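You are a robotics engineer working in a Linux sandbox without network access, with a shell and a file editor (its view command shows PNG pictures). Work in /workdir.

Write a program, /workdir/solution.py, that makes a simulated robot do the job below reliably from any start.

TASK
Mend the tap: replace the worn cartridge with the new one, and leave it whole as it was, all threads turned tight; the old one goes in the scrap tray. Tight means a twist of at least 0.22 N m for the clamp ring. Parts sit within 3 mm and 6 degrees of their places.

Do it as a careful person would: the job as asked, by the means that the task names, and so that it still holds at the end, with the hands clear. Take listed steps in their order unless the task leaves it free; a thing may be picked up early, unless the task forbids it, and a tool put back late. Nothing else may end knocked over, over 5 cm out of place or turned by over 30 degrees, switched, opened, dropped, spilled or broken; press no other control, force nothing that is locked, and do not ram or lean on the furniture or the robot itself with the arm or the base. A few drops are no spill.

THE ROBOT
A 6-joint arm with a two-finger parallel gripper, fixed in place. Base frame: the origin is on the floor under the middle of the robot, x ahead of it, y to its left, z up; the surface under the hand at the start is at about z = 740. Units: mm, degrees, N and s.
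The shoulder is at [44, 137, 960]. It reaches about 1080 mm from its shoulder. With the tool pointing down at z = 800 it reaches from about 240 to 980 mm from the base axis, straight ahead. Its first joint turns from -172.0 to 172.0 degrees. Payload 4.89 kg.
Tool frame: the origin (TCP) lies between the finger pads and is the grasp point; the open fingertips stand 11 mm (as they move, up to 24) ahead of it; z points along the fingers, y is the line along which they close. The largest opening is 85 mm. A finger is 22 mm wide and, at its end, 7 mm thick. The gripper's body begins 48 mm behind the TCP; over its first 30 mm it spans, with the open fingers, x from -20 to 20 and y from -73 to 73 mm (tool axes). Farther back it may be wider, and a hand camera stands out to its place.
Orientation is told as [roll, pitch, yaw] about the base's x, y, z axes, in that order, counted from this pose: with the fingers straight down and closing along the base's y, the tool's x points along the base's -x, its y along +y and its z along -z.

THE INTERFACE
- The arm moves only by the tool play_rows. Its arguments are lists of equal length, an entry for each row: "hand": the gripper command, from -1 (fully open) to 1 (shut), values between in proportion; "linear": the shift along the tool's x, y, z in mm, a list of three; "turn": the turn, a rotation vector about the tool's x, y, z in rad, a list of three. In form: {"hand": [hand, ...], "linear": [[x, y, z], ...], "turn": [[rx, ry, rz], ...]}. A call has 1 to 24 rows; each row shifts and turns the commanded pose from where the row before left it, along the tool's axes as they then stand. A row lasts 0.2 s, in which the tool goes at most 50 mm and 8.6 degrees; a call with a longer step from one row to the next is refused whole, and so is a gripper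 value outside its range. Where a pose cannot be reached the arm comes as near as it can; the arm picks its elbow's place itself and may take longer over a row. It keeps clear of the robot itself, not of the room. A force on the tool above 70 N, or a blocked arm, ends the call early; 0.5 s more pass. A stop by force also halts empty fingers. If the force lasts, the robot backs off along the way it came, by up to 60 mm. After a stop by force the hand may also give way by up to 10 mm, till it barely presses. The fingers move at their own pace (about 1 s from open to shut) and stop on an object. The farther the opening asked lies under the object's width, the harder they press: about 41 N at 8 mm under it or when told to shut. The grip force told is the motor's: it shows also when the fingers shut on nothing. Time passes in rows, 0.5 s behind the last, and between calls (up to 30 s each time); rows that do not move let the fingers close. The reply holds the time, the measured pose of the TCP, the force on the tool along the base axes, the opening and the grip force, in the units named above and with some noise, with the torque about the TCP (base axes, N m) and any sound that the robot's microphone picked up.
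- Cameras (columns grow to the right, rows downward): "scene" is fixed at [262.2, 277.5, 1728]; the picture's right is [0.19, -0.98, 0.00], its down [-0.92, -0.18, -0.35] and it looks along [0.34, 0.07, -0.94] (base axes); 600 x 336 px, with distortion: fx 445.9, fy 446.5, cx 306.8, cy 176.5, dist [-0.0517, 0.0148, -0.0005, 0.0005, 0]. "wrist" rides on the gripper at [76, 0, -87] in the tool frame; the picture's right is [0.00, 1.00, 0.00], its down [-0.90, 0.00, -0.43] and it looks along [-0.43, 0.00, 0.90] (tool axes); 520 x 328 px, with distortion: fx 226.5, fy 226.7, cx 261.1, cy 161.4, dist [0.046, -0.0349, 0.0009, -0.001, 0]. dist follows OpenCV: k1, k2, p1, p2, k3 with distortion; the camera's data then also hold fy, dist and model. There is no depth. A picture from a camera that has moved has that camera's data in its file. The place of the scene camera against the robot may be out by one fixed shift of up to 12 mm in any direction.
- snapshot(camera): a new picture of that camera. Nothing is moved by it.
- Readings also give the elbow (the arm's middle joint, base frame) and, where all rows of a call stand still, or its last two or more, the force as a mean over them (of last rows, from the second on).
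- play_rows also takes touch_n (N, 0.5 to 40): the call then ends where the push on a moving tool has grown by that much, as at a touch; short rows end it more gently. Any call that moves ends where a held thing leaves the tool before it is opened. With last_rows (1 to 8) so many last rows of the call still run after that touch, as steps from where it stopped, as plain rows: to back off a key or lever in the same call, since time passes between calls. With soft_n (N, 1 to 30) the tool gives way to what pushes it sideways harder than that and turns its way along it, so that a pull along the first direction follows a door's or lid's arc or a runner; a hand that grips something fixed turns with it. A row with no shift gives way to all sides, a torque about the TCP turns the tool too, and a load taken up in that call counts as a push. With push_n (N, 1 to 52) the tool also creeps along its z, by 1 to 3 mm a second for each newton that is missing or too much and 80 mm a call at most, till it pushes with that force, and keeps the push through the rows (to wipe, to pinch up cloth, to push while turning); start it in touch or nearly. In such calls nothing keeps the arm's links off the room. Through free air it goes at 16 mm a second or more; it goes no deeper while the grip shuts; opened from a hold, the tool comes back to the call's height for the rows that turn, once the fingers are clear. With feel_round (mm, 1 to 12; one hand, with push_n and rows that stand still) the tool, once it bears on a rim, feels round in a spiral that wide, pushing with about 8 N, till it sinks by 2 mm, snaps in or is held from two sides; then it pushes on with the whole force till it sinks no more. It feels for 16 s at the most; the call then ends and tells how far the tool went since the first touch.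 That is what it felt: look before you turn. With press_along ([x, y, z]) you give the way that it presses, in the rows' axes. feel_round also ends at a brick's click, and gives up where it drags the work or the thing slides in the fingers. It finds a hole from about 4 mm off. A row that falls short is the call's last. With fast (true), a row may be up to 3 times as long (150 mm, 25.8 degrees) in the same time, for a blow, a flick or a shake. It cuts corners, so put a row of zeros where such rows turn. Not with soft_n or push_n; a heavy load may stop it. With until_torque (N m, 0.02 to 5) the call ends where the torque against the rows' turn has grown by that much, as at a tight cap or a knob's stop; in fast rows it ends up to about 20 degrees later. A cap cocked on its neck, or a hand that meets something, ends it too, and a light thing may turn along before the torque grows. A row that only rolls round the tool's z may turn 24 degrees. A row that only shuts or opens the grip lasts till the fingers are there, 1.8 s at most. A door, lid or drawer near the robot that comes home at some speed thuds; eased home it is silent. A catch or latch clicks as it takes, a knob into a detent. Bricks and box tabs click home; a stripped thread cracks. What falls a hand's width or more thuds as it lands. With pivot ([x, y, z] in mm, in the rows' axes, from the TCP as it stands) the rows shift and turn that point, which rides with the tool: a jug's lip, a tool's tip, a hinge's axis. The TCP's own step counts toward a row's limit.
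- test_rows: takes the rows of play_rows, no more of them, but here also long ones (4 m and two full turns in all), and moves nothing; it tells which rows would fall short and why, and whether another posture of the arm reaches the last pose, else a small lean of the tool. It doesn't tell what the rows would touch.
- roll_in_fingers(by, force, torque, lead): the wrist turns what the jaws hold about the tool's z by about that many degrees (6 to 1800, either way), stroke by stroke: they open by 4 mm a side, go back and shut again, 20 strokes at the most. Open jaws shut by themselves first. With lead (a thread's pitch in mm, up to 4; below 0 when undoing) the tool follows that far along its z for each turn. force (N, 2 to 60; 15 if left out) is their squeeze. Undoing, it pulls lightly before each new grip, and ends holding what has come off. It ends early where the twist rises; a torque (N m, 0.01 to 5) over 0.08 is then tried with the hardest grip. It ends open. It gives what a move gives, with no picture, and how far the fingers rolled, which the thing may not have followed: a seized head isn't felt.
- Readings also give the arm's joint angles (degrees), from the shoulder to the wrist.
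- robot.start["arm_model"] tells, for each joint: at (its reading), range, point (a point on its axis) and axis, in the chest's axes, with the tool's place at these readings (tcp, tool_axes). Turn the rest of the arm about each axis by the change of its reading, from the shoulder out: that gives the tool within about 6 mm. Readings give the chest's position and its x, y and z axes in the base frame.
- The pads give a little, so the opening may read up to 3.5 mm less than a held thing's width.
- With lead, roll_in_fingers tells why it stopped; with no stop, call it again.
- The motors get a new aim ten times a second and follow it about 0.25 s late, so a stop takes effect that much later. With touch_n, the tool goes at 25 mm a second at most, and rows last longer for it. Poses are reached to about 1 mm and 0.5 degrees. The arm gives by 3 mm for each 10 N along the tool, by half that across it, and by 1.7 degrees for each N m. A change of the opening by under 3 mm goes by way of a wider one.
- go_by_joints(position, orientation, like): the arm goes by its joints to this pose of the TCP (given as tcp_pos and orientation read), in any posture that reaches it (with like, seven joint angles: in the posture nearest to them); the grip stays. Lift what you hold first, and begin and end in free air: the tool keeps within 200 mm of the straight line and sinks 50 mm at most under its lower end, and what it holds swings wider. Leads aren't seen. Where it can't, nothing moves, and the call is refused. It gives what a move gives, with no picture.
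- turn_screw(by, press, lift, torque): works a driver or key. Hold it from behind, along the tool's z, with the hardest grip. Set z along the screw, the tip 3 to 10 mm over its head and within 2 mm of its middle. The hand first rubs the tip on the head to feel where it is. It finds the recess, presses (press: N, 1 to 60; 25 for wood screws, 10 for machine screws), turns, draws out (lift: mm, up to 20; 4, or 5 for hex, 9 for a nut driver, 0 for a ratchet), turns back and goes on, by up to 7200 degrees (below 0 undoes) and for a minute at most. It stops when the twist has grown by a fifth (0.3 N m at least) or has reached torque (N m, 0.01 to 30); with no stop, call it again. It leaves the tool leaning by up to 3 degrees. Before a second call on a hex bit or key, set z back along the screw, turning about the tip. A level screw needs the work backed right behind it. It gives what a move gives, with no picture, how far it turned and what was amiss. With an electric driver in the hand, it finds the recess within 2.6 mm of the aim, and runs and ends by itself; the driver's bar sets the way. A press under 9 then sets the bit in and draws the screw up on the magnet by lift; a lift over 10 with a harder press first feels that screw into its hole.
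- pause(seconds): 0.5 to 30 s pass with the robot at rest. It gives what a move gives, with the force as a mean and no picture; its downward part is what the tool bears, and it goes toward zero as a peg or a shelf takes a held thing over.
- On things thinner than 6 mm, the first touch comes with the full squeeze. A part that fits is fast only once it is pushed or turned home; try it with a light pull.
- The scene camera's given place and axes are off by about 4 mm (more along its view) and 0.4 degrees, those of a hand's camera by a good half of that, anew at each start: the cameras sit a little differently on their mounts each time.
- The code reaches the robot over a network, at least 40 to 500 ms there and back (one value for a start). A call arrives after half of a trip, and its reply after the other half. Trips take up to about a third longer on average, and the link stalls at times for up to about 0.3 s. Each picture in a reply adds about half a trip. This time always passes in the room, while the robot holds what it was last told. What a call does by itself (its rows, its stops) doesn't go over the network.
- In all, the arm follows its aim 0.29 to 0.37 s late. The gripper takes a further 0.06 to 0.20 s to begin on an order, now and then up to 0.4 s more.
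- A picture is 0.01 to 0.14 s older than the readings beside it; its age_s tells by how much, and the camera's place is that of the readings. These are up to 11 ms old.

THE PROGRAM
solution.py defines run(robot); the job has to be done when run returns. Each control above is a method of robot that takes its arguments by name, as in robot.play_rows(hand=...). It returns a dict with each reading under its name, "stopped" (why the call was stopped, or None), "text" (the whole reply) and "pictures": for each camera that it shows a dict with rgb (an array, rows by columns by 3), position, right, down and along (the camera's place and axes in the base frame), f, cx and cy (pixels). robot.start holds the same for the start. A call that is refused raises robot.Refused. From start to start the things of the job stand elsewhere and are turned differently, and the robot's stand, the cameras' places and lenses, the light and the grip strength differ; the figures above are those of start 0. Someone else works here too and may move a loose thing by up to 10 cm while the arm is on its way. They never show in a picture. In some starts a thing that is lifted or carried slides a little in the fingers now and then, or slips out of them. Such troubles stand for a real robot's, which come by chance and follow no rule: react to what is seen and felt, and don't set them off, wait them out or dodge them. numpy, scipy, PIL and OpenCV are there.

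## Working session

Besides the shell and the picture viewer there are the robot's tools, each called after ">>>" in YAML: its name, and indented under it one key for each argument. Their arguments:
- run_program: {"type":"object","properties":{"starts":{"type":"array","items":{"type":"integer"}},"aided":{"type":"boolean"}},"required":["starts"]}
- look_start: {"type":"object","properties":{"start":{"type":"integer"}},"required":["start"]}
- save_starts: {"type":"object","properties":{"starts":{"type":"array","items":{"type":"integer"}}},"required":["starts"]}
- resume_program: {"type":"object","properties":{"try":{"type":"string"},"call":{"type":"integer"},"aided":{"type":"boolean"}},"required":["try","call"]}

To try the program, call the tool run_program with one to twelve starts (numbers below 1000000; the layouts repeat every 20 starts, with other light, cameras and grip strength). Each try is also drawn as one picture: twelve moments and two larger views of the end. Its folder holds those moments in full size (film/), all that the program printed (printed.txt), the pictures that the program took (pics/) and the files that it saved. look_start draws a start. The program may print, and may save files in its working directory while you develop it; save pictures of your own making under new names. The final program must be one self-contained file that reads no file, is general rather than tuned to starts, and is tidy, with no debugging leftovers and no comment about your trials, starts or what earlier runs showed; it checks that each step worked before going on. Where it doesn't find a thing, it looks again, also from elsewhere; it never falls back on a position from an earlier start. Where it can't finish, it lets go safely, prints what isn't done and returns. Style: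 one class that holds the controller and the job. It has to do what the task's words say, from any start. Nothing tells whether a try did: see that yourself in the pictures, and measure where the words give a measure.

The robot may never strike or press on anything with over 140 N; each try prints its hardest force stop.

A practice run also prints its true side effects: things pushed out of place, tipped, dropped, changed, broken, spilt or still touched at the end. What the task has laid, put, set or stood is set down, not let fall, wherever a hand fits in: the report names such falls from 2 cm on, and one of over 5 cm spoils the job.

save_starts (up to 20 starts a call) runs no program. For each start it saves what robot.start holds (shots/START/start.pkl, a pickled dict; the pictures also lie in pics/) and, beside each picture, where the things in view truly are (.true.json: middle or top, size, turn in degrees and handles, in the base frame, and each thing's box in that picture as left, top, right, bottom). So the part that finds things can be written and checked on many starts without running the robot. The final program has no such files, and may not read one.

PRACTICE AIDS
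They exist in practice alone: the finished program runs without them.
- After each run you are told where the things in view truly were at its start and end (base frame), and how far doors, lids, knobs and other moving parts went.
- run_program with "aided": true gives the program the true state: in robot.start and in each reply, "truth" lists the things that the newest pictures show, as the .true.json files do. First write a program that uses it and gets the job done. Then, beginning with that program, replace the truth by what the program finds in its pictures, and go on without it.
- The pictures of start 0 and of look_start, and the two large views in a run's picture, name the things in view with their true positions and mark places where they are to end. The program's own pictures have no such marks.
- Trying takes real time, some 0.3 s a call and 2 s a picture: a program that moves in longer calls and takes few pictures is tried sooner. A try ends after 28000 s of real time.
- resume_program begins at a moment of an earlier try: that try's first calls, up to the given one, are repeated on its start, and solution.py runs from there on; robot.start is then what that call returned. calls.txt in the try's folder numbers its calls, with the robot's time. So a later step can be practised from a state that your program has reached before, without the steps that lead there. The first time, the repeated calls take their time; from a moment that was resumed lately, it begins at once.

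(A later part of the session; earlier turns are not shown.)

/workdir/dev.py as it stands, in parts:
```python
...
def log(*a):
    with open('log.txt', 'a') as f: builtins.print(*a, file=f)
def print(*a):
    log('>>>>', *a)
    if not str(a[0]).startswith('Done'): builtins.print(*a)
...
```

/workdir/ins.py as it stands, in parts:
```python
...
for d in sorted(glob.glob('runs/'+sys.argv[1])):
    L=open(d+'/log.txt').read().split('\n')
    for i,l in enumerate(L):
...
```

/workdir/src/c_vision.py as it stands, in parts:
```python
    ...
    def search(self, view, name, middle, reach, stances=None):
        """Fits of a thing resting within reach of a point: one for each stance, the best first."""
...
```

>>> run_program:
  starts: [60,61,62,63,65,69,72,76,77,78]
  aided: true

```text
start 60: the program ran to its end; ended at 1809 s after 1273 calls; force stops 0; side effects: none; picture: runs/021_start60/film.png
truly, at the start (base frame, mm): new cartridge middle [598.0, 253.0, 773.0], turned -26.0 degrees; dome cover middle [580.0, 450.0, 837.0], turned -90.0 degrees; tap lever middle [546.0, 450.0, 874.0], turned -90.0 degrees; mixer scrap top [595.0, 140.0, 744.0], turned -90.0 degrees; scrap tray middle [595.0, 140.0, 755.0], turned -90.0 degrees
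truly, at the end (base frame, mm): new cartridge middle [440.0, 244.0, 773.0], turned 32.0 degrees; clamp ring middle [580.0, 450.0, 836.0], turned -90.0 degrees; dome cover middle [392.0, 322.0, 756.0], turned 83.0 degrees; tap lever middle [373.0, 498.0, 753.0], turned 21.0 degrees; worn cartridge middle [580.0, 450.0, 841.0], turned -90.0 degrees; mixer scrap top [595.0, 140.0, 744.0], turned -90.0 degrees

start 61: the program ran to its end; ended at 247 s after 192 calls; force stops 0; side effects: none; picture: runs/021_start61/film.png
truly, at the start (base frame, mm): new cartridge middle [648.0, 247.0, 773.0], turned -122.0 degrees; dome cover middle [580.0, 350.0, 837.0], turned -90.0 degrees; tap lever middle [546.0, 350.0, 874.0], turned -90.0 degrees; mixer scrap top [645.0, 100.0, 744.0], turned -96.0 degrees; tap leaflet middle [873.0, 397.0, 873.0], turned -95.0 degrees
truly, at the end (base frame, mm): new cartridge middle [648.0, 247.0, 773.0], turned -122.0 degrees; dome cover middle [580.0, 350.0, 837.0], turned -90.0 degrees; tap lever middle [353.0, 413.0, 753.0], turned -18.0 degrees; worn cartridge middle [580.0, 350.0, 841.0], turned -90.0 degrees; mixer scrap top [645.0, 100.0, 744.0], turned -96.0 degrees

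start 62: the program ran to its end; ended at 786 s after 539 calls; force stops 0; side effects: none; picture: runs/021_start62/film.png
truly, at the start (base frame, mm): new cartridge middle [562.0, 253.0, 773.0], turned 141.0 degrees; dome cover middle [580.0, 400.0, 837.0], turned -90.0 degrees; tap lever middle [546.0, 400.0, 874.0], turned -90.0 degrees; mixer scrap top [595.0, 90.0, 744.0], turned -90.0 degrees; scrap tray middle [595.0, 90.0, 755.0], turned -90.0 degrees
truly, at the end (base frame, mm): new cartridge middle [410.0, 108.0, 773.0], turned -165.0 degrees; clamp ring middle [580.0, 400.0, 836.0], turned -90.0 degrees; dome cover middle [414.0, 461.0, 756.0], turned 155.0 degrees; tap lever middle [292.0, 785.0, 753.0], turned 53.0 degrees; worn cartridge middle [580.0, 400.0, 841.0], turned -90.0 degrees; mixer scrap top [595.0, 90.0, 744.0], turned -90.0 degrees

start 63: the program ran to its end; ended at 985 s after 648 calls; force stops 0; side effects: none; picture: runs/021_start63/film.png
truly, at the start (base frame, mm): new cartridge middle [564.0, 349.0, 773.0], turned 18.0 degrees; dome cover middle [630.0, 500.0, 837.0], turned -90.0 degrees; tap lever middle [596.0, 500.0, 874.0], turned -90.0 degrees; mixer scrap top [725.0, 261.0, 744.0], turned -16.0 degrees
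truly, at the end (base frame, mm): new cartridge middle [516.0, 173.0, 773.0], turned 78.0 degrees; clamp ring middle [630.0, 500.0, 836.0], turned -90.0 degrees; dome cover middle [454.0, 338.0, 756.0], turned -2.0 degrees; tap lever middle [350.0, 225.0, 753.0], turned 1.0 degrees; worn cartridge middle [630.0, 500.0, 841.0], turned -90.0 degrees; mixer scrap top [725.0, 261.0, 744.0], turned -16.0 degrees; scrap tray middle [725.0, 261.0, 755.0], turned -16.0 degrees

start 65: the program ran to its end; ended at 540 s after 358 calls; force stops 0; side effects: none; picture: runs/021_start65/film.png
truly, at the start (base frame, mm): new cartridge middle [115.0, 575.0, 773.0], turned 94.0 degrees; dome cover middle [198.0, 693.0, 837.0], turned -45.0 degrees; tap lever middle [174.0, 669.0, 874.0], turned -45.0 degrees; mixer scrap top [371.0, 716.0, 744.0], turned 150.0 degrees; scrap tray middle [371.0, 716.0, 755.0], turned 150.0 degrees
truly, at the end (base frame, mm): clamp ring middle [198.0, 693.0, 836.0], turned -45.0 degrees; tap lever middle [-105.0, 714.0, 753.0], turned 72.0 degrees; worn cartridge middle [198.0, 693.0, 841.0], turned -45.0 degrees; scrap tray middle [371.0, 716.0, 755.0], turned 150.0 degrees

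start 69: the program ran to its end; ended at 838 s after 461 calls; force stops 0; side effects: none; picture: runs/021_start69/film.png
truly, at the start (base frame, mm): new cartridge middle [541.0, 387.0, 773.0], turned 81.0 degrees; dome cover middle [630.0, 450.0, 837.0], turned -90.0 degrees; tap lever middle [596.0, 450.0, 874.0], turned -90.0 degrees; mixer scrap top [645.0, 140.0, 744.0], turned -90.0 degrees
truly, at the end (base frame, mm): new cartridge middle [445.0, 242.0, 773.0], turned 86.0 degrees; clamp ring middle [630.0, 450.0, 836.0], turned -90.0 degrees; dome cover middle [443.0, 442.0, 756.0], turned -6.0 degrees; tap lever middle [330.0, 389.0, 753.0], turned -8.0 degrees; worn cartridge middle [630.0, 450.0, 841.0], turned -90.0 degrees; mixer scrap top [645.0, 140.0, 744.0], turned -90.0 degrees

start 72: the program ran to its end; ended at 156 s after 112 calls; force stops 0; side effects: none; picture: runs/021_start72/film.png
truly, at the start (base frame, mm): new cartridge middle [525.0, -362.0, 773.0], turned 27.0 degrees; dome cover middle [580.0, -150.0, 837.0], turned -90.0 degrees; tap lever middle [547.0, -150.0, 874.0], turned -90.0 degrees; mixer scrap top [677.0, -405.0, 744.0], turned -179.0 degrees
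truly, at the end (base frame, mm): new cartridge middle [525.0, -362.0, 773.0], turned 27.0 degrees; dome cover middle [580.0, -150.0, 837.0], turned -90.0 degrees; tap lever middle [296.0, -378.0, 753.0], turned -64.0 degrees; worn cartridge middle [580.0, -150.0, 841.0], turned -90.0 degrees; mixer scrap top [677.0, -405.0, 744.0], turned -179.0 degrees; scrap tray middle [677.0, -405.0, 755.0], turned -179.0 degrees; tap leaflet middle [823.0, -92.0, 873.0], turned -86.0 degrees

start 76: the program ran to its end; ended at 794 s after 538 calls; force stops 0; side effects: none; picture: runs/021_start76/film.png
truly, at the start (base frame, mm): new cartridge middle [592.0, 263.0, 773.0], turned -6.0 degrees; dome cover middle [580.0, 450.0, 837.0], turned -90.0 degrees; tap lever middle [546.0, 450.0, 874.0], turned -90.0 degrees; mixer scrap top [595.0, 140.0, 744.0], turned -90.0 degrees; scrap tray middle [595.0, 140.0, 755.0], turned -90.0 degrees; tap leaflet middle [884.0, 364.0, 873.0], turned -100.0 degrees
truly, at the end (base frame, mm): new cartridge middle [439.0, 244.0, 773.0], turned 44.0 degrees; clamp ring middle [580.0, 450.0, 836.0], turned -90.0 degrees; dome cover middle [390.0, 513.0, 756.0], turned -128.0 degrees; tap lever middle [244.0, 637.0, 753.0], turned 52.0 degrees; worn cartridge middle [580.0, 450.0, 841.0], turned -90.0 degrees; mixer scrap top [595.0, 140.0, 744.0], turned -90.0 degrees

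start 77: the program ran to its end; ended at 525 s after 327 calls; force stops 0; side effects: none; picture: runs/021_start77/film.png
truly, at the start (base frame, mm): new cartridge middle [568.0, 335.0, 773.0], turned -94.0 degrees; dome cover middle [580.0, 500.0, 837.0], turned -90.0 degrees; tap lever middle [546.0, 500.0, 874.0], turned -90.0 degrees; mixer scrap top [595.0, 190.0, 744.0], turned -90.0 degrees
truly, at the end (base frame, mm): new cartridge middle [568.0, 335.0, 773.0], turned -94.0 degrees; dome cover middle [580.0, 500.0, 837.0], turned -90.0 degrees; tap lever middle [484.0, 501.0, 753.0], turned 3.0 degrees; worn cartridge middle [580.0, 500.0, 841.0], turned -90.0 degrees; mixer scrap top [595.0, 190.0, 744.0], turned -90.0 degrees; scrap tray middle [595.0, 190.0, 755.0], turned -90.0 degrees; tap leaflet middle [857.0, 392.0, 873.0], turned -99.0 degrees

start 78: the program ran to its end; ended at 820 s after 491 calls; force stops 0; side effects: none; picture: runs/021_start78/film.png
truly, at the start (base frame, mm): new cartridge middle [525.0, 182.0, 773.0], turned 108.0 degrees; dome cover middle [580.0, 400.0, 837.0], turned -90.0 degrees; tap lever middle [546.0, 400.0, 874.0], turned -90.0 degrees; mixer scrap top [646.0, 170.0, 744.0], turned 53.0 degrees
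truly, at the end (base frame, mm): new cartridge middle [485.0, 31.0, 773.0], turned 120.0 degrees; clamp ring middle [580.0, 400.0, 836.0], turned -90.0 degrees; dome cover middle [376.0, 136.0, 756.0], turned -10.0 degrees; tap lever middle [345.0, 639.0, 753.0], turned 42.0 degrees; worn cartridge middle [580.0, 400.0, 841.0], turned -90.0 degrees; mixer scrap top [646.0, 170.0, 744.0], turned 53.0 degrees
```

```bash
cd /workdir; cat > sm.py <<'E'
import sys,re,glob
# sm.py pattern : story of each try
for d in sorted(glob.glob('runs/'+sys.argv[1])):
    out=[]; pic=''
    for l in open(d+'/log.txt'):
        m=re.search(r'picture (\d+)',l)
        if m: pic=m.group(1)
        if l.startswith('>>>>') and not l.startswith('>>>> Done'):
            out.append(('\n   ' if 'DROP' in l or 'Trying' in l else '')+re.sub(r"trouble \(.*?\) |Trying to .*?: the|; the comm.*",'',l[5:].strip())[:60]+'@'+pic)
        elif l.startswith('  located') and (len(sys.argv)<3 or ' upright' not in l and 'fitted 0.00' not in l):
            w=l.split(); t=int(w[-1]); out.append('%s:%s%s%s'%(w[1][0],w[2][0].upper(),w[3][1:],'/%d'%t if t not in(0,90,180) else ''))
    print(d[9:],' '.join(out))
E
python sm.py '021_*' | cut -c1-420
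```

```text
start60 l:F.00 l:U.67 the lever slipped out of the fingers@15 l:O.68 the lever slipped out of the fingers@26 l:O.69 l:O.72 l:U.70 the lever slipped out of the fingers@41 l:L.46/84 no way within reach was found@49 l:U.47/57 no way within reach was found@51 RESULT no drop lever@51 l:U.66 the arm was stopped (a pose is out of reach)@62 l:U.67 the arm was stopped (a pose is out of reach)@64 l:U.66 
   DROPPED lever@66 l:O.69 the lever slipped out of the fingers@75 l:O.69 the lever slipped out of the fingers@86 the arm was stopped (a pose is out of reach)@94 l:O.71 the lever slipped out of the fingers@105 l:O.71 l:U.70 RESULT lever True 513@116 n:U.77 
   DROPPED new@118 n:U.78 RESULT new True 36@126 d:F.00 d:U.79 the dome cover slipped out of the fingers@129 d:U.78 
   DROPPED dome@138 d:O.72 d:L.62 d:U.77 RESULT dome True 129@153 l:U.75 
   DROPPED lever@155 l:O.74 the lever slipped out of the fingers@166 l:O.73 l:U.69 RESULT lever True 261@179
start61 l:F.00 l:U.71 
   DROPPED lever@15 l:L.63 l:U.66 RESULT lever True 109@26 l:U.76 
   DROPPED lever@28 row 1 steps farther than a row can; nothing moved@28 row 1 steps farther than a row can; nothing moved@28 row 1 steps farther than a row can; nothing moved@28 row 1 steps farther than a row can; nothing moved@28 row 1 steps farther than a row can; nothing moved@28 RESULT lever False 16@28
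start62 l:F.00 l:U.69 
   DROPPED lever@15 l:O.65 l:U.70 RESULT lever True 109@26 l:U.72 the lever is not where it was seen@28 l:U.71 l:U.68 
   DROPPED lever@39 l:O.66 l:O.68 l:U.67 RESULT lever True 144@53 n:U.71 
   DROPPED new@55 n:U.71 RESULT new True 28@63 d:F.00 d:U.79 
   DROPPED dome@66 d:L.57 d:L.56 d:U.78 RESULT dome True 107@79 l:U.75 
   DROPPED lever@81 l:U.68 RESULT lever True 60@89
start63 l:F.00 l:U.70 
   DROPPED lever@15 l:L.58 l:U.64 RESULT lever True 110@26 l:U.64 the lever is not where it was seen@28 l:L.46/81 the lever is not between the fingers@37 a pose is out of reach@45 l:U.70 
   DROPPED lever@56 l:U.69 RESULT lever True 63@64 n:U.69 
   DROPPED new@66 n:U.73 RESULT new True 32@74 d:F.00 d:U.77 
   DROPPED dome@77 d:O.77 d:L.56 d:U.77 RESULT dome True 125@90 l:U.75 
   DROPPED lever@92 l:O.58 l:O.71 l:U.65 RESULT lever True 158@106
start65 l:F.00 l:U.71 
   DROPPED lever@15 l:U.65 RESULT lever True 63@23 l:U.73 
   DROPPED lever@25 l:U.65 RESULT lever True 64@33 n:U.79 
   DROPPED new@35 n:U.78 RESULT new True 34@43 d:F.00 d:U.78 
   DROPPED dome@46 d:L.62 d:U.77 RESULT dome True 85@56 l:U.81 
   DROPPED lever@58 row 1 steps farther than a row can; nothing moved@58 row 1 steps farther than a row can; nothing moved@58 row 1 steps farther than a row can; nothing moved@58 row 1 steps farther than a row can; nothing moved@58 row 1 steps farther than a row can; nothing moved@58 RESULT lever False 23@58
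start69 l:F.00 l:U.69 
   DROPPED lever@15 l:U.60 RESULT lever True 72@23 l:U.70 
   DROPPED lever@25 l:O.68 l:U.66 RESULT lever True 142@36 n:U.74 
   DROPPED new@38 n:U.72 RESULT new True 39@46 d:F.00 d:U.79 
   DROPPED dome@49 d:O.77 d:L.55 d:U.78 RESULT dome True 139@62 l:U.69 
   DROPPED lever@64 l:O.74 l:U.69 RESULT lever True 138@75
start72 l:F.00 l:U.72 
   DROPPED lever@15 row 1 steps farther than a row can; nothing moved@15 row 1 steps farther than a row can; nothing moved@15 row 1 steps farther than a row can; nothing moved@15 row 1 steps farther than a row can; nothing moved@15 row 1 steps farther than a row can; nothing moved@15 RESULT lever False 30@15
start76 l:F.00 l:U.72 
   DROPPED lever@15 l:U.67 RESULT lever True 62@23 l:U.73 l:U.70 the lever is not where it was seen@27 l:U.71 
   DROPPED lever@36 l:U.67 RESULT lever True 62@44 n:U.74 
   DROPPED new@46 n:U.75 RESULT new True 31@54 d:F.00 d:U.78 
   DROPPED dome@57 d:L.53 d:L.63 d:U.77 RESULT dome True 120@71 l:U.70 l:U.68 
   DROPPED lever@75 l:O.71 l:U.69 RESULT lever True 123@86
start77 l:F.00 the lever slipped out of the fingers@13 l:L.46 no way within reach was found@23 l:U.63 
   DROPPED lever@33 l:O.67 the fingers met something on their way to the lever@42 l:O.66 the fingers met something on their way to the lever@45 l:O.66 the fingers met something on their way to the lever@48 l:O.67 the fingers met something on their way to the lever@51 l:O.66 the fingers met something on their way to the lever@54 RESULT lever False 226@54
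start78 l:F.00 l:U.70 
   DROPPED lever@15 l:O.65 l:U.71 RESULT lever True 119@26 l:U.75 
   DROPPED lever@28 l:O.72 l:U.69 RESULT lever True 131@39 n:U.72 
   DROPPED new@42 n:U.72 RESULT new True 34@50 d:F.00 d:U.77 
   DROPPED dome@53 d:U.79 RESULT dome True 40@61 l:U.71 the arm was stopped (a pose is out of reach)@63 l:U.69 
   DROPPED lever@65 l:O.72 the arm was stopped (a pose is out of reach)@74 l:U.66 RESULT lever True 186@82
```

```bash
cd /workdir && ls && wc -l src/* && cat src/a_head.py src/b_motion.py
```

```text
base.py
cal.pkl
crop.py
dev.py
e1.py
e10.py
e11.py
e12.py
e13.py
e2.py
e3.py
e4.py
e5.py
e6.py
e7.py
e8.py
e9.py
ed.py
geo1.py
geo2.py
ins.py
lg.sh
mk.sh
mont.py
montage.py
ov.py
p1.py
p2.py
p4.py
pics
pv.py
runs
shots
sm.py
solution.py
src
src_v1
start0
t.py
v
vt.py
z1.py
z2.py
z3.py
  112 src/a_head.py
  161 src/b_motion.py
  290 src/c_vision.py
  334 src/d_scene.py
  375 src/e_job.py
 1272 total
"""Mend a mixer tap: swap its worn cartridge for the new one and build it up again.

Units are mm, degrees and N. A pose is a 4 x 4 matrix in the base frame. A thing's own frame has
its origin in the middle of its foot and z up its axis; spout and lever handle point along -x.
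"""
from contextlib import suppress
from functools import partial
from types import SimpleNamespace as Record

import cv2
import numpy as np
from scipy import ndimage, optimize, spatial
from scipy.spatial.transform import Rotation

# Shapes. tube: bore radius, radius, foot, top, colour. slab: x from, x to, the half widths there,
# foot, top, colour. sure: the likeness from which it counts as seen. A part also has the height of
# its foot over the table when it sits in the tap (seat), the height on it where it is gripped
# (grip) and its width there.
MARK = [(-6, 3.1, 'red'), (-6, -3.1, 'blue')]
THINGS = {
    'tap': Record(title='tap', colour='dark', mark=147.2, sure=.6,
                  tubes=[(0, 28, 18, 113, None), (0, 21, 121, 147, None)],
                  slabs=[(-60, 60, 70, 70, 0, 17.3, 'dark'), (-100, -20, 11, 11, 55, 85, None),
                         (-87, -18, 7.5, 9.5, 137, 145, 'grey')]),
    'tray': Record(title='scrap tray', colour='red', mark=None, sure=.48, tubes=[],
                   slabs=[(-65, 65, 50, 50, 0, 30, 'red')]),
    'lever': Record(title='lever', colour='grey', mark=26.2, sure=.58, seat=121, grip=23, width=42,
                    tubes=[(6, 21, 0, 13, 'grey'), (0, 20.5, 13, 25.5, 'grey')],
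                    slabs=[(-87, -18, 7.5, 9.5, 16, 24, 'grey')]),
    'dome': Record(title='dome cover', colour='grey', mark=None, sure=.58, seat=80, grip=27, width=56,
                   tubes=[(25.5, 28, 0, 29, 'grey'), (13, 26.5, 29, 32.5, 'grey')], slabs=[]),
    'ring': Record(title='clamp ring', colour='brass', mark=None, sure=.6, seat=84, grip=24, width=49,
                   tubes=[(20.5, 24.3, 0, 21, 'brass'), (12.5, 24.3, 21, 24, 'brass')], slabs=[]),
    'new': Record(title='new cartridge', colour='blue', mark=None, sure=.6, seat=68, grip=62, width=24,
                  tubes=[(0, 17.3, 1.5, 36, 'blue'), (0, 12, 36, 49.5, 'blue'),
                         (0, 4.5, 49.5, 66, 'brass')], slabs=[]),
    'worn': Record(title='worn cartridge', colour='odd', mark=None, sure=.48, seat=68, grip=62, width=24,
                   tubes=[(0, 17.3, 1.5, 36, 'odd'), (0, 12, 36, 49.5, 'odd'),
                          (0, 4.5, 49.5, 66, 'odd')], slabs=[]),
}
PLATE = (60, 70, 17.3)              # half sides and height of the tap's base plate
TAP_BOXES = np.array([((-22, -22, 0), (22, 22, 88)), ((-29, -29, 24), (29, 29, 72)),
                      ((-108, -13, 52), (-30, 13, 86))])  # its body and spout
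FLIP = np.diag([-1., 1., -1., 1.])  # the tool's axes when it points straight down
GIVE = np.array([.15, .15, .3])     # the arm's give along the tool's axes, mm per N
CELL, MAP = 4, 520                  # cell size and half side of the maps of the table
LOW, CLEAR, HIGH = 80, 190, 340     # TCP heights that clear the table, the tap, and all things
PITCH, THREAD = 1.5, 1080           # the clamp ring's thread: mm a turn, and degrees in all
STROKE = 300                        # degrees that the wrist turns the ring with one grip
TIGHT, SNUG = .3, .7                # N m: the twist the ring must bear, and the most put on it
SWINGS = np.array([0, 30, -30, 60, -60, 90, -90, 120, -120, 150, -150, 180])
TRIES = 8                           # for each step of the job


def pose(place=(0, 0, 0), yaw=0., pitch=0., roll=0.):
    matrix = np.eye(4)
    matrix[:3, :3] = Rotation.from_euler('xyz', [roll, pitch, yaw], degrees=True).as_matrix()
    matrix[:3, 3] = place
    return matrix


def apply(matrix, points):
    """Points through a pose, or through each of a stack of poses."""
    return np.asarray(points) @ np.swapaxes(matrix[..., :3, :3], -1, -2) + matrix[..., None, :3, 3]


def raised(matrix, height):
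    return pose((0, 0, height)) @ matrix


def drawn_back(tool, distance):
    return tool @ pose((0, 0, -distance))


def middle_of(name, placed):
    """The middle of a part's body."""
    return apply(placed, [[0, 0, min(THINGS[name].tubes[-1][3], 46) / 2]])[0]


def easy_yaw(place):
    """The hand's yaw at which, over this place, the last joint is in the middle of its range."""
    return bearing(place) - 10


def heading(matrix):
    return bearing(matrix[:, 0])


def bearing(vector):
    return np.degrees(np.arctan2(vector[1], vector[0]))


def wrap(angle):
    return (angle + 180) % 360 - 180


def ramp(value, low, high):
    return np.clip((value - low) / (high - low), 0, 1)


def lattice(*axes):
    return np.stack(np.meshgrid(*axes, indexing='ij'), -1).reshape(-1, len(axes))


def nudges(steps):
    """Small poses from rows of x, y, z and a rotation vector in degrees."""
    matrices = np.tile(np.eye(4), (len(steps), 1, 1))
    matrices[:, :3, 3] = steps[:, :3]
    matrices[:, :3, :3] = Rotation.from_rotvec(np.radians(steps[:, 3:])).as_matrix()
    return matrices


class TapMender:
    """The controller and the job. A step that goes wrong raises RuntimeError and is tried anew."""

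    def __init__(self, robot):
        self.robot = robot
        self.last = robot.start     # the newest readings
        self.aim = self.felt_aim()  # the commanded pose: x, y, z, yaw, pitch, roll
        self.asked = 85.            # the commanded opening
        self.mount = np.linalg.inv(self.tool()) @ self.camera_pose(robot.start['pictures']['wrist'])
        self.shapes = {name: self.sample_shape(thing) for name, thing in THINGS.items()}
        self.table = 740.
        self.tap = None             # the pose of the tap's plate
        self.first_views = []       # the table as it was before anything was moved
        self.overview = None        # the newest view from above
        self.relief = None          # map of the heights of big things that stay where they are
        self.bare = None            # map of the distances to whatever isn't bare table
        self.places = {}            # the loose things, as last seen or put down
        self.fitted = {'lever', 'dome', 'ring', 'worn'}  # the parts that sit in their places
        self.threaded = THREAD      # how many degrees the ring is screwed on
        self.held = None            # the name of the part in the fingers
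        self.in_hand = None         # its pose in the tool frame
        self.grip_tilt = (0, 0)     # the hand's pitch and roll when it took the part
        self.snapped = False        # whether a snap was heard since a part was last gripped
        self.bad_grips = []         # tool poses that were tried in vain since then

    # ------------------------------------------------------------------ motion

    def tool(self):
        roll, pitch, yaw = self.last['orientation']
        return pose(self.last['tcp_pos'], yaw, pitch, roll) @ FLIP

    def aimed(self):
        return pose(self.aim[:3], *self.aim[3:]) @ FLIP

    def felt_aim(self):
        """The commanded pose that the readings imply. Its yaw follows the last joint past 180."""
        roll, pitch, yaw = self.last['orientation']
        joints, axes = self.last['joint angles'], self.tool()[:3, :3]
        yaw += 360 * round((joints[0] - joints[-1] - yaw) / 360)
        return np.r_[self.last['tcp_pos'] - axes @ (GIVE * (self.last['wrist_force'] @ axes)),
                     yaw, pitch, roll]

    @staticmethod
    def as_aim(tool):
        """A tool pose as an aim, with the yaw that the last joint can take at that place."""
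        roll, pitch, yaw = Rotation.from_matrix((tool @ FLIP)[:3, :3]).as_euler('xyz', degrees=True)
        easy = easy_yaw(tool[:3, 3])
        return np.r_[tool[:3, 3], easy + wrap(yaw - easy), pitch, roll]

    def rows(self, aims):
        """The rows that lead from the commanded pose through these aims."""
        poses = [pose(aim[:3], *aim[3:]) @ FLIP for aim in [self.aim, *aims]]
        steps = np.array([np.linalg.inv(a) @ b for a, b in zip(poses, poses[1:])])
        return {'hand': [1 - self.asked / 42.5] * len(steps), 'linear': steps[:, :3, 3].tolist(),
                'turn': Rotation.from_matrix(steps[:, :3, :3]).as_rotvec().tolist()}

    def reachable(self, *tools):
        aims = [self.aim]
        for tool in tools:
            goal = self.as_aim(tool)
            aims += list(np.linspace(aims[-1], goal, int(abs(goal - aims[-1])[3] // 120) + 2)[1:])
        try:
            return 'fall short' not in self.robot.test_rows(**self.rows(aims[1:]))['text']
        except self.robot.Refused:
            return False

    def within_reach(self, tool):
        """A tool pose, drawn toward the middle of the arm's range as far as it takes to reach it."""
        for _ in range(12):
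            if self.reachable(tool):
                return tool
            distance = np.linalg.norm(tool[:2, 3])
            tool = pose(np.r_[tool[:2, 3] * 35 * np.sign(600 - distance) / distance, 0]) @ tool
        raise RuntimeError('a pose is out of reach')

    def play(self, aims, **options):
        """Run through aims. Tells whether a touch or a twist that was asked for ended the way."""
        for first in range(0, len(aims), 24):
            part = aims[first:first + 24]
            self.last = self.robot.play_rows(**self.rows(part), **options)
            self.snapped |= 'heard: snap' in self.last['text']
            stop = self.last['stopped'] or ''
            if 'out of reach' in self.last['text']:
                stop = 'a pose is out of reach'
            # The arm's own error would add up over many calls, so the readings are blended in.
            self.aim = part[-1] + (self.felt_aim() - part[-1]) * (1 if stop or 'push_n' in options else .3)
            if self.held and (self.last['finger_force'] < 2 or self.last['opening'] < 5
                              or 'left the tool' in stop):
                lost, self.held = self.held, None
                self.places.pop(lost, None)
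                raise RuntimeError(f'the {THINGS[lost].title} slipped out of the fingers')
            if stop and ('asked' in stop or 'push_n' in options):
                return True
            if stop:
                raise RuntimeError(f'the arm was stopped ({stop})')
        return False

    def move(self, tool, step=None, **options):
        """Go straight to a tool pose, easing out at the end."""
        step = step or (30 if self.held else 45)
        way = self.as_aim(tool) - self.aim
        length = np.linalg.norm(way[:3])
        count = int(max(length / step, np.linalg.norm(way[3:]) / 8)) + 1
        shares = list(np.arange(1, count) / count)
        if length / count > 6:
            shares += [1 - rest / length for rest in (14, 4, 1) if rest < .7 * length / count]
        return self.play([self.aim + share * way for share in shares + [1]], **options)

    def rise(self, height):
        """Go up to this height over the table, if the TCP is lower."""
        lift = self.table + height - self.aim[2]
        if lift > 3:
            self.move(self.within_reach(raised(self.aimed(), lift)))

    def travel(self, tool):
        """Go to a tool pose over the top of whatever is in between. A part is carried low if it can be."""
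        goal = self.as_aim(tool)
        if np.linalg.norm((goal - self.aim)[:2]) > 12 or abs(goal - self.aim)[3:].max() > 12:
            for height in (LOW, CLEAR, HIGH) if self.held else (CLEAR, HIGH):
                ends = [np.r_[aim[:2], max(aim[2], self.table + height), aim[3:]] for aim in (self.aim, goal)]
                way = [pose(aim[:3], *aim[3:]) @ FLIP for aim in np.linspace(*ends, 20)]
                if height == LOW and self.room(way, self.asked, self.obstacles()) > 16:
                    break
                if height != LOW and self.room(way[2:-2], self.asked, self.obstacles(small=False)) > 8:
                    break
            self.rise(height)
            self.move(self.within_reach(way[-1]))
        if abs(goal - self.aim).max() > 1:
            self.move(tool)

    def view_from(self, place, height, yaw):
        """A picture with the TCP over a place, or as near to it as the arm gets."""
        yaw = easy_yaw(place) + np.clip(wrap(yaw - easy_yaw(place)), -155, 155)
        tool = pose(np.r_[place[:2], self.table + height], yaw) @ FLIP
        while self.room([tool], self.asked, self.obstacles(small=False)) < 12:
            tool = raised(tool, 40)
        self.travel(self.within_reach(tool))
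        self.overview = self.look()
        return self.overview

    def fingers(self, opening):
        self.asked = float(np.clip(opening, 0, 85))
        self.play([self.aim])

    def let_go(self):
        """Take the load off the arm, open the fingers, and draw them back along themselves."""
        self.held = None
        self.play([np.r_[self.last['tcp_pos'], self.aim[3:]]])
        self.fingers(self.last['opening'] + 16)
        self.move(drawn_back(self.aimed(), 45), step=15)

    def press(self, force, rows=8, **options):
        self.play([self.aim] * rows, push_n=force, **options)

    def twist(self, angle, step, lead=0., **options):
        """Turn about the upright tool axis, anticlockwise from above, following a thread's lead."""
        self.aim[4:] = 0
        way = np.array([0, 0, lead * angle / 360, angle, 0, 0])
        count = int(np.ceil(abs(angle) / step))
        return self.play([self.aim + way * (i + 1) / count for i in range(count)], **options)
```

```bash
cd /workdir && cat src/e_job.py
```

```text
    # ---------------------------------------------------------------- handling

    def grasp(self, name, placed, tool, width, squeeze=4):
        """Come down on a part with open fingers, grip it, and check it by its width."""
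        title = THINGS[name].title
        if self.move(tool, step=5, touch_n=7):
            raise RuntimeError(f'the fingers met something on their way to the {title}')
        self.fingers(width - squeeze)
        if self.last['finger_force'] < 3 or self.last['opening'] > width + 6:
            raise RuntimeError(f'the {title} is not between the fingers')
        self.held, self.snapped, self.bad_grips = name, False, []
        self.grip_tilt = tuple(self.as_aim(tool)[4:].round())
        self.in_hand = np.linalg.inv(self.tool()) @ placed
        self.in_hand[1, 3] = (np.linalg.inv(tool) @ placed)[1, 3]  # the fingers draw it to their middle
        self.places.pop(name, None)

    def grips(self, name, placed):
        """Ways to grip a loose part, the best first.

        tilt is the hand's pitch and roll for putting the part down: where it differs from the grip's
        own, the part is turned toward upright. With a grip that is ready the part can be fitted.
        """
        thing, axis = THINGS[name], placed[:3, 2]
        across, length, footward = 2 * thing.tubes[0][1], thing.tubes[-1][3], bearing(-axis)
        if name == 'lever':
            yaws = heading(placed) + np.array([0, 25, -25, 180, 155, -155])
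        else:
            first = self.ring_yaw() if name == 'ring' else heading(self.tap)
            yaws = first + np.r_[SWINGS, SWINGS + 15]
        grips, options = [], []
        middle = middle_of(name, placed)
        if axis[2] > .7:
            top = middle + [0, 0, thing.grip - middle_of(name, np.eye(4))[2]]
            grips = [Record(tool=pose(top, yaw) @ FLIP, width=thing.width, squeeze=4, tilt=(0, 0), slide=0,
                            ready=axis[2] > .9999 and (name != 'lever' or index < 3))
                     for index, yaw in enumerate(yaws)]
        elif axis[2] < -.7:
            options = [(yaw, -30, across, (60, 0)) for yaw in (yaws[3:4] if name == 'lever' else yaws)]
        elif name == 'lever':
            options = [(footward + side * 90, pitch, length, (pitch, side * 48))
                       for pitch in (0, 20) for side in (1, -1)]
        else:
            options = [(footward, -30, across, (60, 0))]
        # Where there is no room for these, the part is first moved as it lies, by a leaning hand if need be.
        if abs(axis[2]) > .7:
            sides = [(yaw, across) for yaw in yaws]
        else:
            sides = [(footward + turn, across) for turn in (0, 180) if name != 'lever']
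            sides += [(footward + turn, length) for turn in (90, -90) if length < 40]
        options += [(yaw, pitch, width, (pitch, 0)) for pitch in (0, 25, 45) for yaw, width in sides]
        middle[2] = max(middle[2], apply(placed, self.shapes[name].edge)[:, 2].min() + 18.5)
        return grips + [Record(tool=drawn_back(pose(middle, yaw, pitch) @ FLIP, 10), width=width, squeeze=8,
                               tilt=tilt, slide=max(pitch, 0), ready=False)
                        for yaw, pitch, width, tilt in options]

    def close_look(self, name, fit):
        """The pose of a part just ahead of the fingers. A short round one may prove to be end for end."""
        view, length = self.look(), THINGS[name].tubes[-1][3]
        close = self.refine([view], name, fit.pose, [1.5, 1.5, 0, 0, 0, 0])
        if name in ('ring', 'dome'):
            turned = self.refine([view], name, fit.pose @ pose((0, 0, length), roll=180), [1.5, 1.5, 0, 0, 0, 0])
            close = turned if turned.score > close.score + .05 else close
        if name == 'lever' and fit.pose[2, 2] > .9999:
            close.pose = self.by_mark(view, close.pose)
        shift = middle_of(name, close.pose) - middle_of(name, fit.pose)
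        if close.score < THINGS[name].sure - .2 or np.linalg.norm(shift) > 7:
            raise RuntimeError(f'the {THINGS[name].title} is not where it was seen')
        return close, pose(shift)

    def pick(self, name, fit):
        """Pick up a loose part, after a last look from close by. Gives the grip that was used."""
        def failed(tool):
            return any(np.linalg.norm((tool - bad)[:3, 3]) < 15 and np.linalg.norm((tool - bad)[:3, :3]) < .6
                       for bad in self.bad_grips)

        for _ in range(2):
            grips = self.grips(name, fit.pose)
            fresh = [grip for grip in grips if not failed(grip.tool)] or grips
            for grip in fresh:
                hover = drawn_back(grip.tool, 45)
                grip.way = [raised(hover, 90), raised(hover, 45), hover, drawn_back(grip.tool, 20), grip.tool]
                grip.opening = grip.width + 14
            floor = 19 * (self.ground(middle_of(name, fit.pose)) > self.table + 10)
            grip = self.choose(fresh, self.obstacles(without=name, floor=floor),
                               10 if len(fresh) == len(grips) else 25)
            self.bad_grips.append(grip.tool)
            self.asked = grip.opening
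            self.travel(grip.way[2])
            close, shift = self.close_look(name, fit)
            if close.pose[:3, 2] @ fit.pose[:3, 2] > 0:
                break
            fit = close
        tool, placed = shift @ grip.tool, close.pose
        if grip.ready and name != 'lever':
            placed = pose(placed[:3, 3], heading(tool @ FLIP))
        self.grasp(name, placed, tool, grip.width, grip.squeeze)
        if grip.slide:
            tool = pose(pose(yaw=self.aim[3])[:3, 0] * grip.slide + [0, 0, 5]) @ tool
            self.move(tool, step=8)
        self.move(raised(tool, 25), step=12)
        return grip

    def landings(self, tilt, places):
        """Plans for putting the held part down at these places, or else on bare table."""
        name, lean = self.held, self.aim[4:]
        depth = -apply(pose((0, 0, 0), 0, *tilt) @ FLIP @ self.in_hand, self.shapes[name].edge)[:, 2].min()
        hanging = name == 'lever' and depth > 70 and tilt[0] > 50
        steep = abs(np.array(tilt)).max() > 40
        parking = places is None
        if parking:
            places = self.spots(90 if hanging else 75 if steep or name == 'lever' else 65)
        for place in places:
            if steep:
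                yaws = easy_yaw(place) + np.array([85, -65, 60, -45]) - 90 * np.sign(tilt[1])
            elif name == 'lever':
                yaws = heading(self.tap) + heading(self.in_hand @ FLIP) + SWINGS
            else:
                yaws = self.aim[3] + SWINGS
            for yaw in yaws:
                tool = pose(place + [0, 0, depth], yaw, *tilt) @ FLIP
                if steep and np.linalg.norm(drawn_back(tool, 280)[:2, 3] - self.tap[:2, 3]) < 280:
                    continue
                hover = pose(place + [0, 0, max(depth + 45, LOW)], yaw, *lean) @ FLIP
                # A lever that hangs handle down is laid flat by leading its hub round the handle's tip.
                arc = [pose(pose(yaw=yaw)[:3, :3] @ [110 * np.sin(a), 0, 88 * (np.cos(a) - 1)]) @ tool
                       for a in np.radians(np.arange(8, 81, 8)) if hanging]
                back = drawn_back([tool, *arc][-1], 45)
                way = [hover, raised(tool, 45), tool, *arc[3::3], back, raised(back, 130)]
                left = tool @ self.in_hand
                if parking and not hanging and (left[2, 2] if name == 'lever' else abs(left[2, 2])) < .5:
                    way.append(self.grips(name, left)[0].tool)  # leave room for the grip that turns it up
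                yield Record(way=way, arc=arc, opening=self.last['opening'] + 16)

    def set_down(self, tilt=None, places=None):
        """Put the held part down: as it was taken and on bare table, unless a tilt or places are given."""
        name = self.held
        plan = self.choose(self.landings(tilt or self.grip_tilt, places), self.obstacles(), 22)
        hover, above, tool = plan.way[:3]
        self.travel(hover)
        self.move(above)
        if not self.move(raised(tool, -30), step=4, touch_n=4) or self.aim[2] > tool[2, 3] + 35:
            raise RuntimeError(f'the {THINGS[name].title} did not come to rest where it should')
        if plan.arc:
            self.fingers(THINGS[name].width - 4)
            drop = self.aim[2] - tool[2, 3]
            self.play([self.as_aim(raised(step, drop)) for step in plan.arc], touch_n=14)
        placed = self.tool() @ self.in_hand
        self.let_go()
        self.places[name] = Record(pose=placed, stance='upright' if placed[2, 2] > .9 else 'other')

    def pull_off(self, name, fit):
        """Grip a part on the tap, unscrew it if it is the ring, and lift it off."""
        thing, seat = THINGS[name], self.seat(name)
        yaw = {'ring': self.ring_yaw() - STROKE, 'lever': heading(fit.pose)}.get(name, heading(self.tap))
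        off = middle_of(name, fit.pose) - middle_of(name, seat)
        off[:2] *= fit.pose[2, 2] < .97
        placed = pose(seat[:3, 3] + [off[0], off[1], max(off[2], 0)], yaw)
        tool = placed @ pose((0, 0, thing.grip), 25 * (len(self.bad_grips) % 2)) @ FLIP
        self.bad_grips.append(tool)
        self.view_from(self.tap[:3, 3], CLEAR, heading(self.tap))
        self.asked = thing.width + 20
        self.travel(raised(tool, 50))
        self.grasp(name, placed, tool, thing.width)
        self.fitted.discard(name)
        self.fingers(0)
        if name == 'ring':
            self.unscrew()
        else:
            self.move(raised(tool, 6), step=3)
        self.fingers(thing.width - 4)
        self.move(raised(self.aimed(), 30), step=10)

    def stand_up(self, name):
        """Get a part off the tap and standing upright, by as many turns as it takes. Gives its fit."""
        for _ in range(8):
            fit = self.locate(name)
            if fit.stance == 'fitted':
                self.pull_off(name, fit)
                self.set_down()
            elif fit.pose[2, 2] < .9999:
                self.set_down(self.pick(name, fit).tilt)
            else:
                return fit
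        raise RuntimeError(f'the {THINGS[name].title} could not be stood up')

    def fetch(self, name):
        """Get a part into the fingers so that it can be fitted."""
        for _ in range(4):
            grip = self.pick(name, self.stand_up(name))
            if grip.ready:
                return
            self.set_down(grip.tilt)
        raise RuntimeError(f'no good grip on the {THINGS[name].title} was found')

    def check_hold(self):
        """Make sure that the held part hasn't slid in the fingers; allow for a slight turn of the lever."""
        view, name = self.look(), self.held
        placed = view.tool @ self.in_hand
        fit = self.refine([view], name, placed, [3, .3, 4, 1, 4, 4 * (name == 'lever')],
                          frame=view.tool @ FLIP, draws=600)
        turned = placed @ pose(yaw=wrap(heading(fit.pose) - heading(placed)) * (name == 'lever'))
        # One picture tells little of depth, so the shift is judged in pixels.
        shown = [self.project(view, [[0, 0, THINGS[name].grip - 8]], each)[:2] for each in (fit.pose, turned)]
        if fit.score < THINGS[name].sure or np.hypot(*np.subtract(*shown)) > 7 or fit.pose[2, 2] < .985:
            raise RuntimeError(f'the {THINGS[name].title} has slid in the fingers')
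        self.in_hand = np.linalg.inv(view.tool) @ turned

    def insert(self, name):
        """Lower the held part into its seat, feeling for the way in, and push it home."""
        seat = self.seat(name)
        if name == 'ring':
            seat = pose(seat[:3, 3] + [0, 0, PITCH * THREAD / 360], self.ring_yaw())
        goal = seat @ np.linalg.inv(self.in_hand)
        self.travel(raised(goal, self.table + CLEAR - goal[2, 3]))
        self.check_hold()
        goal = seat @ np.linalg.inv(self.in_hand)
        self.move(raised(goal, 38))
        self.fingers(0)
        self.move(raised(goal, -2), step=2, touch_n=4)

        def gap():
            return self.last['tcp_pos'][2] - goal[2, 3]

        if not self.snapped:
            self.press(6)
        if not self.snapped and gap() > 2.2:
            self.press(8, rows=3, feel_round=5)
        for force in (10, 16):
            if not self.snapped and gap() < 9:
                self.press(force, rows=5)
        # A part that has slid down in the fingers is home while the hand is still a little high.
        if name == 'ring':
            home = gap() < 2.5 or self.holds_fast()
        else:
            home = gap() < 9 if name == 'new' else self.snapped
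        if not home:
            self.fingers(THINGS[name].width - 4)
            raise RuntimeError(f'the {THINGS[name].title} does not go home')

    # ---------------------------------------------------------- the clamp ring

    def ring_yaw(self):
        """The hand's yaw at the anticlockwise end of a stroke."""
        return easy_yaw(self.tap[:3, 3]) + STROKE / 2

    def holds_fast(self):
        """Try the gripped part with a light pull. If it resists, the hand goes back down."""
        rest = self.aimed()
        self.move(raised(rest, 7), step=3)
        self.play([self.aim] * 3)
        fast = self.last['wrist_force'][2] < -3.5
        if fast:
            self.move(rest, step=3)
        return fast

    def regrip(self, yaw):
        """Let go of the ring, turn the wrist to this yaw, and grip the ring hard again."""
        ring = THINGS['ring']
        self.fingers(ring.width + 11)
        if abs(yaw - self.aim[3]) > 5:
            self.twist(yaw - self.aim[3], 23)
        height = ring.grip + PITCH * np.clip(THREAD - self.threaded, 0, THREAD) / 360
        self.move(pose(self.seat('ring')[:3, 3] + [0, 0, height], yaw) @ FLIP)
        self.fingers(0)
        if abs(self.last['opening'] - ring.width) > 5:
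            raise RuntimeError('the clamp ring is not between the fingers')

    def turn_ring(self, angle, step, **options):
        """Turn the ring, clockwise below 0, and keep count. Tells whether a twist ended the turn."""
        start = self.aim[3]
        stopped = self.twist(angle, step, PITCH, **options)
        self.threaded += start - self.aim[3]
        return stopped

    def unscrew(self):
        """Undo the ring stroke by stroke till a light pull lifts it."""
        self.held = None
        for _ in range(8):
            self.turn_ring(self.ring_yaw() - self.aim[3], 20)
            if self.threaded < -60 and not self.holds_fast():
                self.held, self.threaded = 'ring', 0
                return
            self.regrip(self.ring_yaw() - STROKE)
        raise RuntimeError('the clamp ring does not come off')

    def screw_on(self):
        """Run the ring down, slowly near the end, draw it tight, and try it with a fresh grip."""
        self.held, start = None, self.aim[3]
        self.play([np.r_[self.last['tcp_pos'] - np.array([0, 0, 1.5]), self.aim[3:]]])
        while self.threaded < THREAD + 2 * STROKE:
            room = STROKE - (start - self.aim[3])
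            if room < 30:
                self.regrip(start)
                room = STROKE
            step = 12.5 if self.threaded + room < THREAD - 120 else 2.5
            if self.turn_ring(-min(room, 24 * step), step, until_torque=TIGHT):
                self.regrip(min(self.aim[3] + 45, start))
                self.turn_ring(-8, 1, until_torque=SNUG)
                self.regrip(self.aim[3])
                if self.turn_ring(-14, 1, until_torque=TIGHT):
                    if self.threaded < THREAD - 150:
                        raise RuntimeError('the clamp ring binds before it is down')
                    return
        raise RuntimeError('the clamp ring does not draw tight')

    # ----------------------------------------------------------------- the job

    def scrap(self):
        """Put the worn cartridge in the tray, and see that it is there."""
        for _ in range(3):
            tray = self.locate('tray')
            fit = self.locate('worn')
            if fit.stance == 'fitted':
                self.pull_off('worn', fit)
            elif self.inside(tray.pose, middle_of('worn', fit.pose), (60, 45)):
                return
            else:
                self.pick('worn', fit)
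            if not self.confirm('tray', tray):
                self.places.pop('tray')
                raise RuntimeError('the scrap tray is not where it was seen')
            self.set_down(places=apply(tray.pose, [(x, 0, 3) for x in (0, 15, -15)]))
        raise RuntimeError('the worn cartridge is not in the tray')

    def put_on(self, name):
        """Fetch a part, fit it, and see that it sits as it should."""
        self.fetch(name)
        self.insert(name)
        if name == 'ring':
            self.screw_on()
        self.let_go()
        fit = self.on_tap(name)
        if fit.score < THINGS[name].sure - .08 or fit.pose[2, 3] > self.seat(name)[2, 3] + 4.5:
            raise RuntimeError(f'the {THINGS[name].title} does not sit in its place')
        if name == 'lever' and abs(wrap(heading(fit.pose) - heading(self.tap))) > 3.5:
            raise RuntimeError('the lever is not in line with the spout')
        self.fitted.add(name)

    def back_off(self):
        """After a step went wrong: put down what is held, open the fingers and rise."""
        def lower():
            self.move(raised(self.aimed(), self.table - self.aim[2]), step=4, touch_n=5)

        for action in (self.set_down, lower):
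            with suppress(RuntimeError, self.robot.Refused):
                if self.held:
                    action()
        for action in (self.let_go, lambda: self.rise(CLEAR)):
            with suppress(RuntimeError, self.robot.Refused):
                action()

    def mend(self):
        steps = [('find and measure the tap', self.measure_tap), ('look over the table', self.survey)]
        steps += [(f'take off the {THINGS[name].title}', partial(self.stand_up, name))
                  for name in ('lever', 'dome', 'ring')]
        steps += [('put the worn cartridge in the scrap tray', self.scrap)]
        steps += [(f'fit the {THINGS[name].title}', partial(self.put_on, name))
                  for name in ('new', 'ring', 'dome', 'lever')]
        failures = 0
        while steps and failures < TRIES:
            try:
                steps[0][1]()
                print(f'Done: {steps.pop(0)[0]}.')
                failures = 0
            except (RuntimeError, self.robot.Refused) as trouble:
                print(f'Trying to {steps[0][0]}: {trouble}.')
                failures += 1
                self.back_off()
        with suppress(RuntimeError, self.robot.Refused):
            self.rise(HIGH)
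        print('Not done: ' + '; '.join(title for title, _ in steps) + '.' if steps else 'The tap is mended.')


def run(robot):
    TapMender(robot).mend()
```

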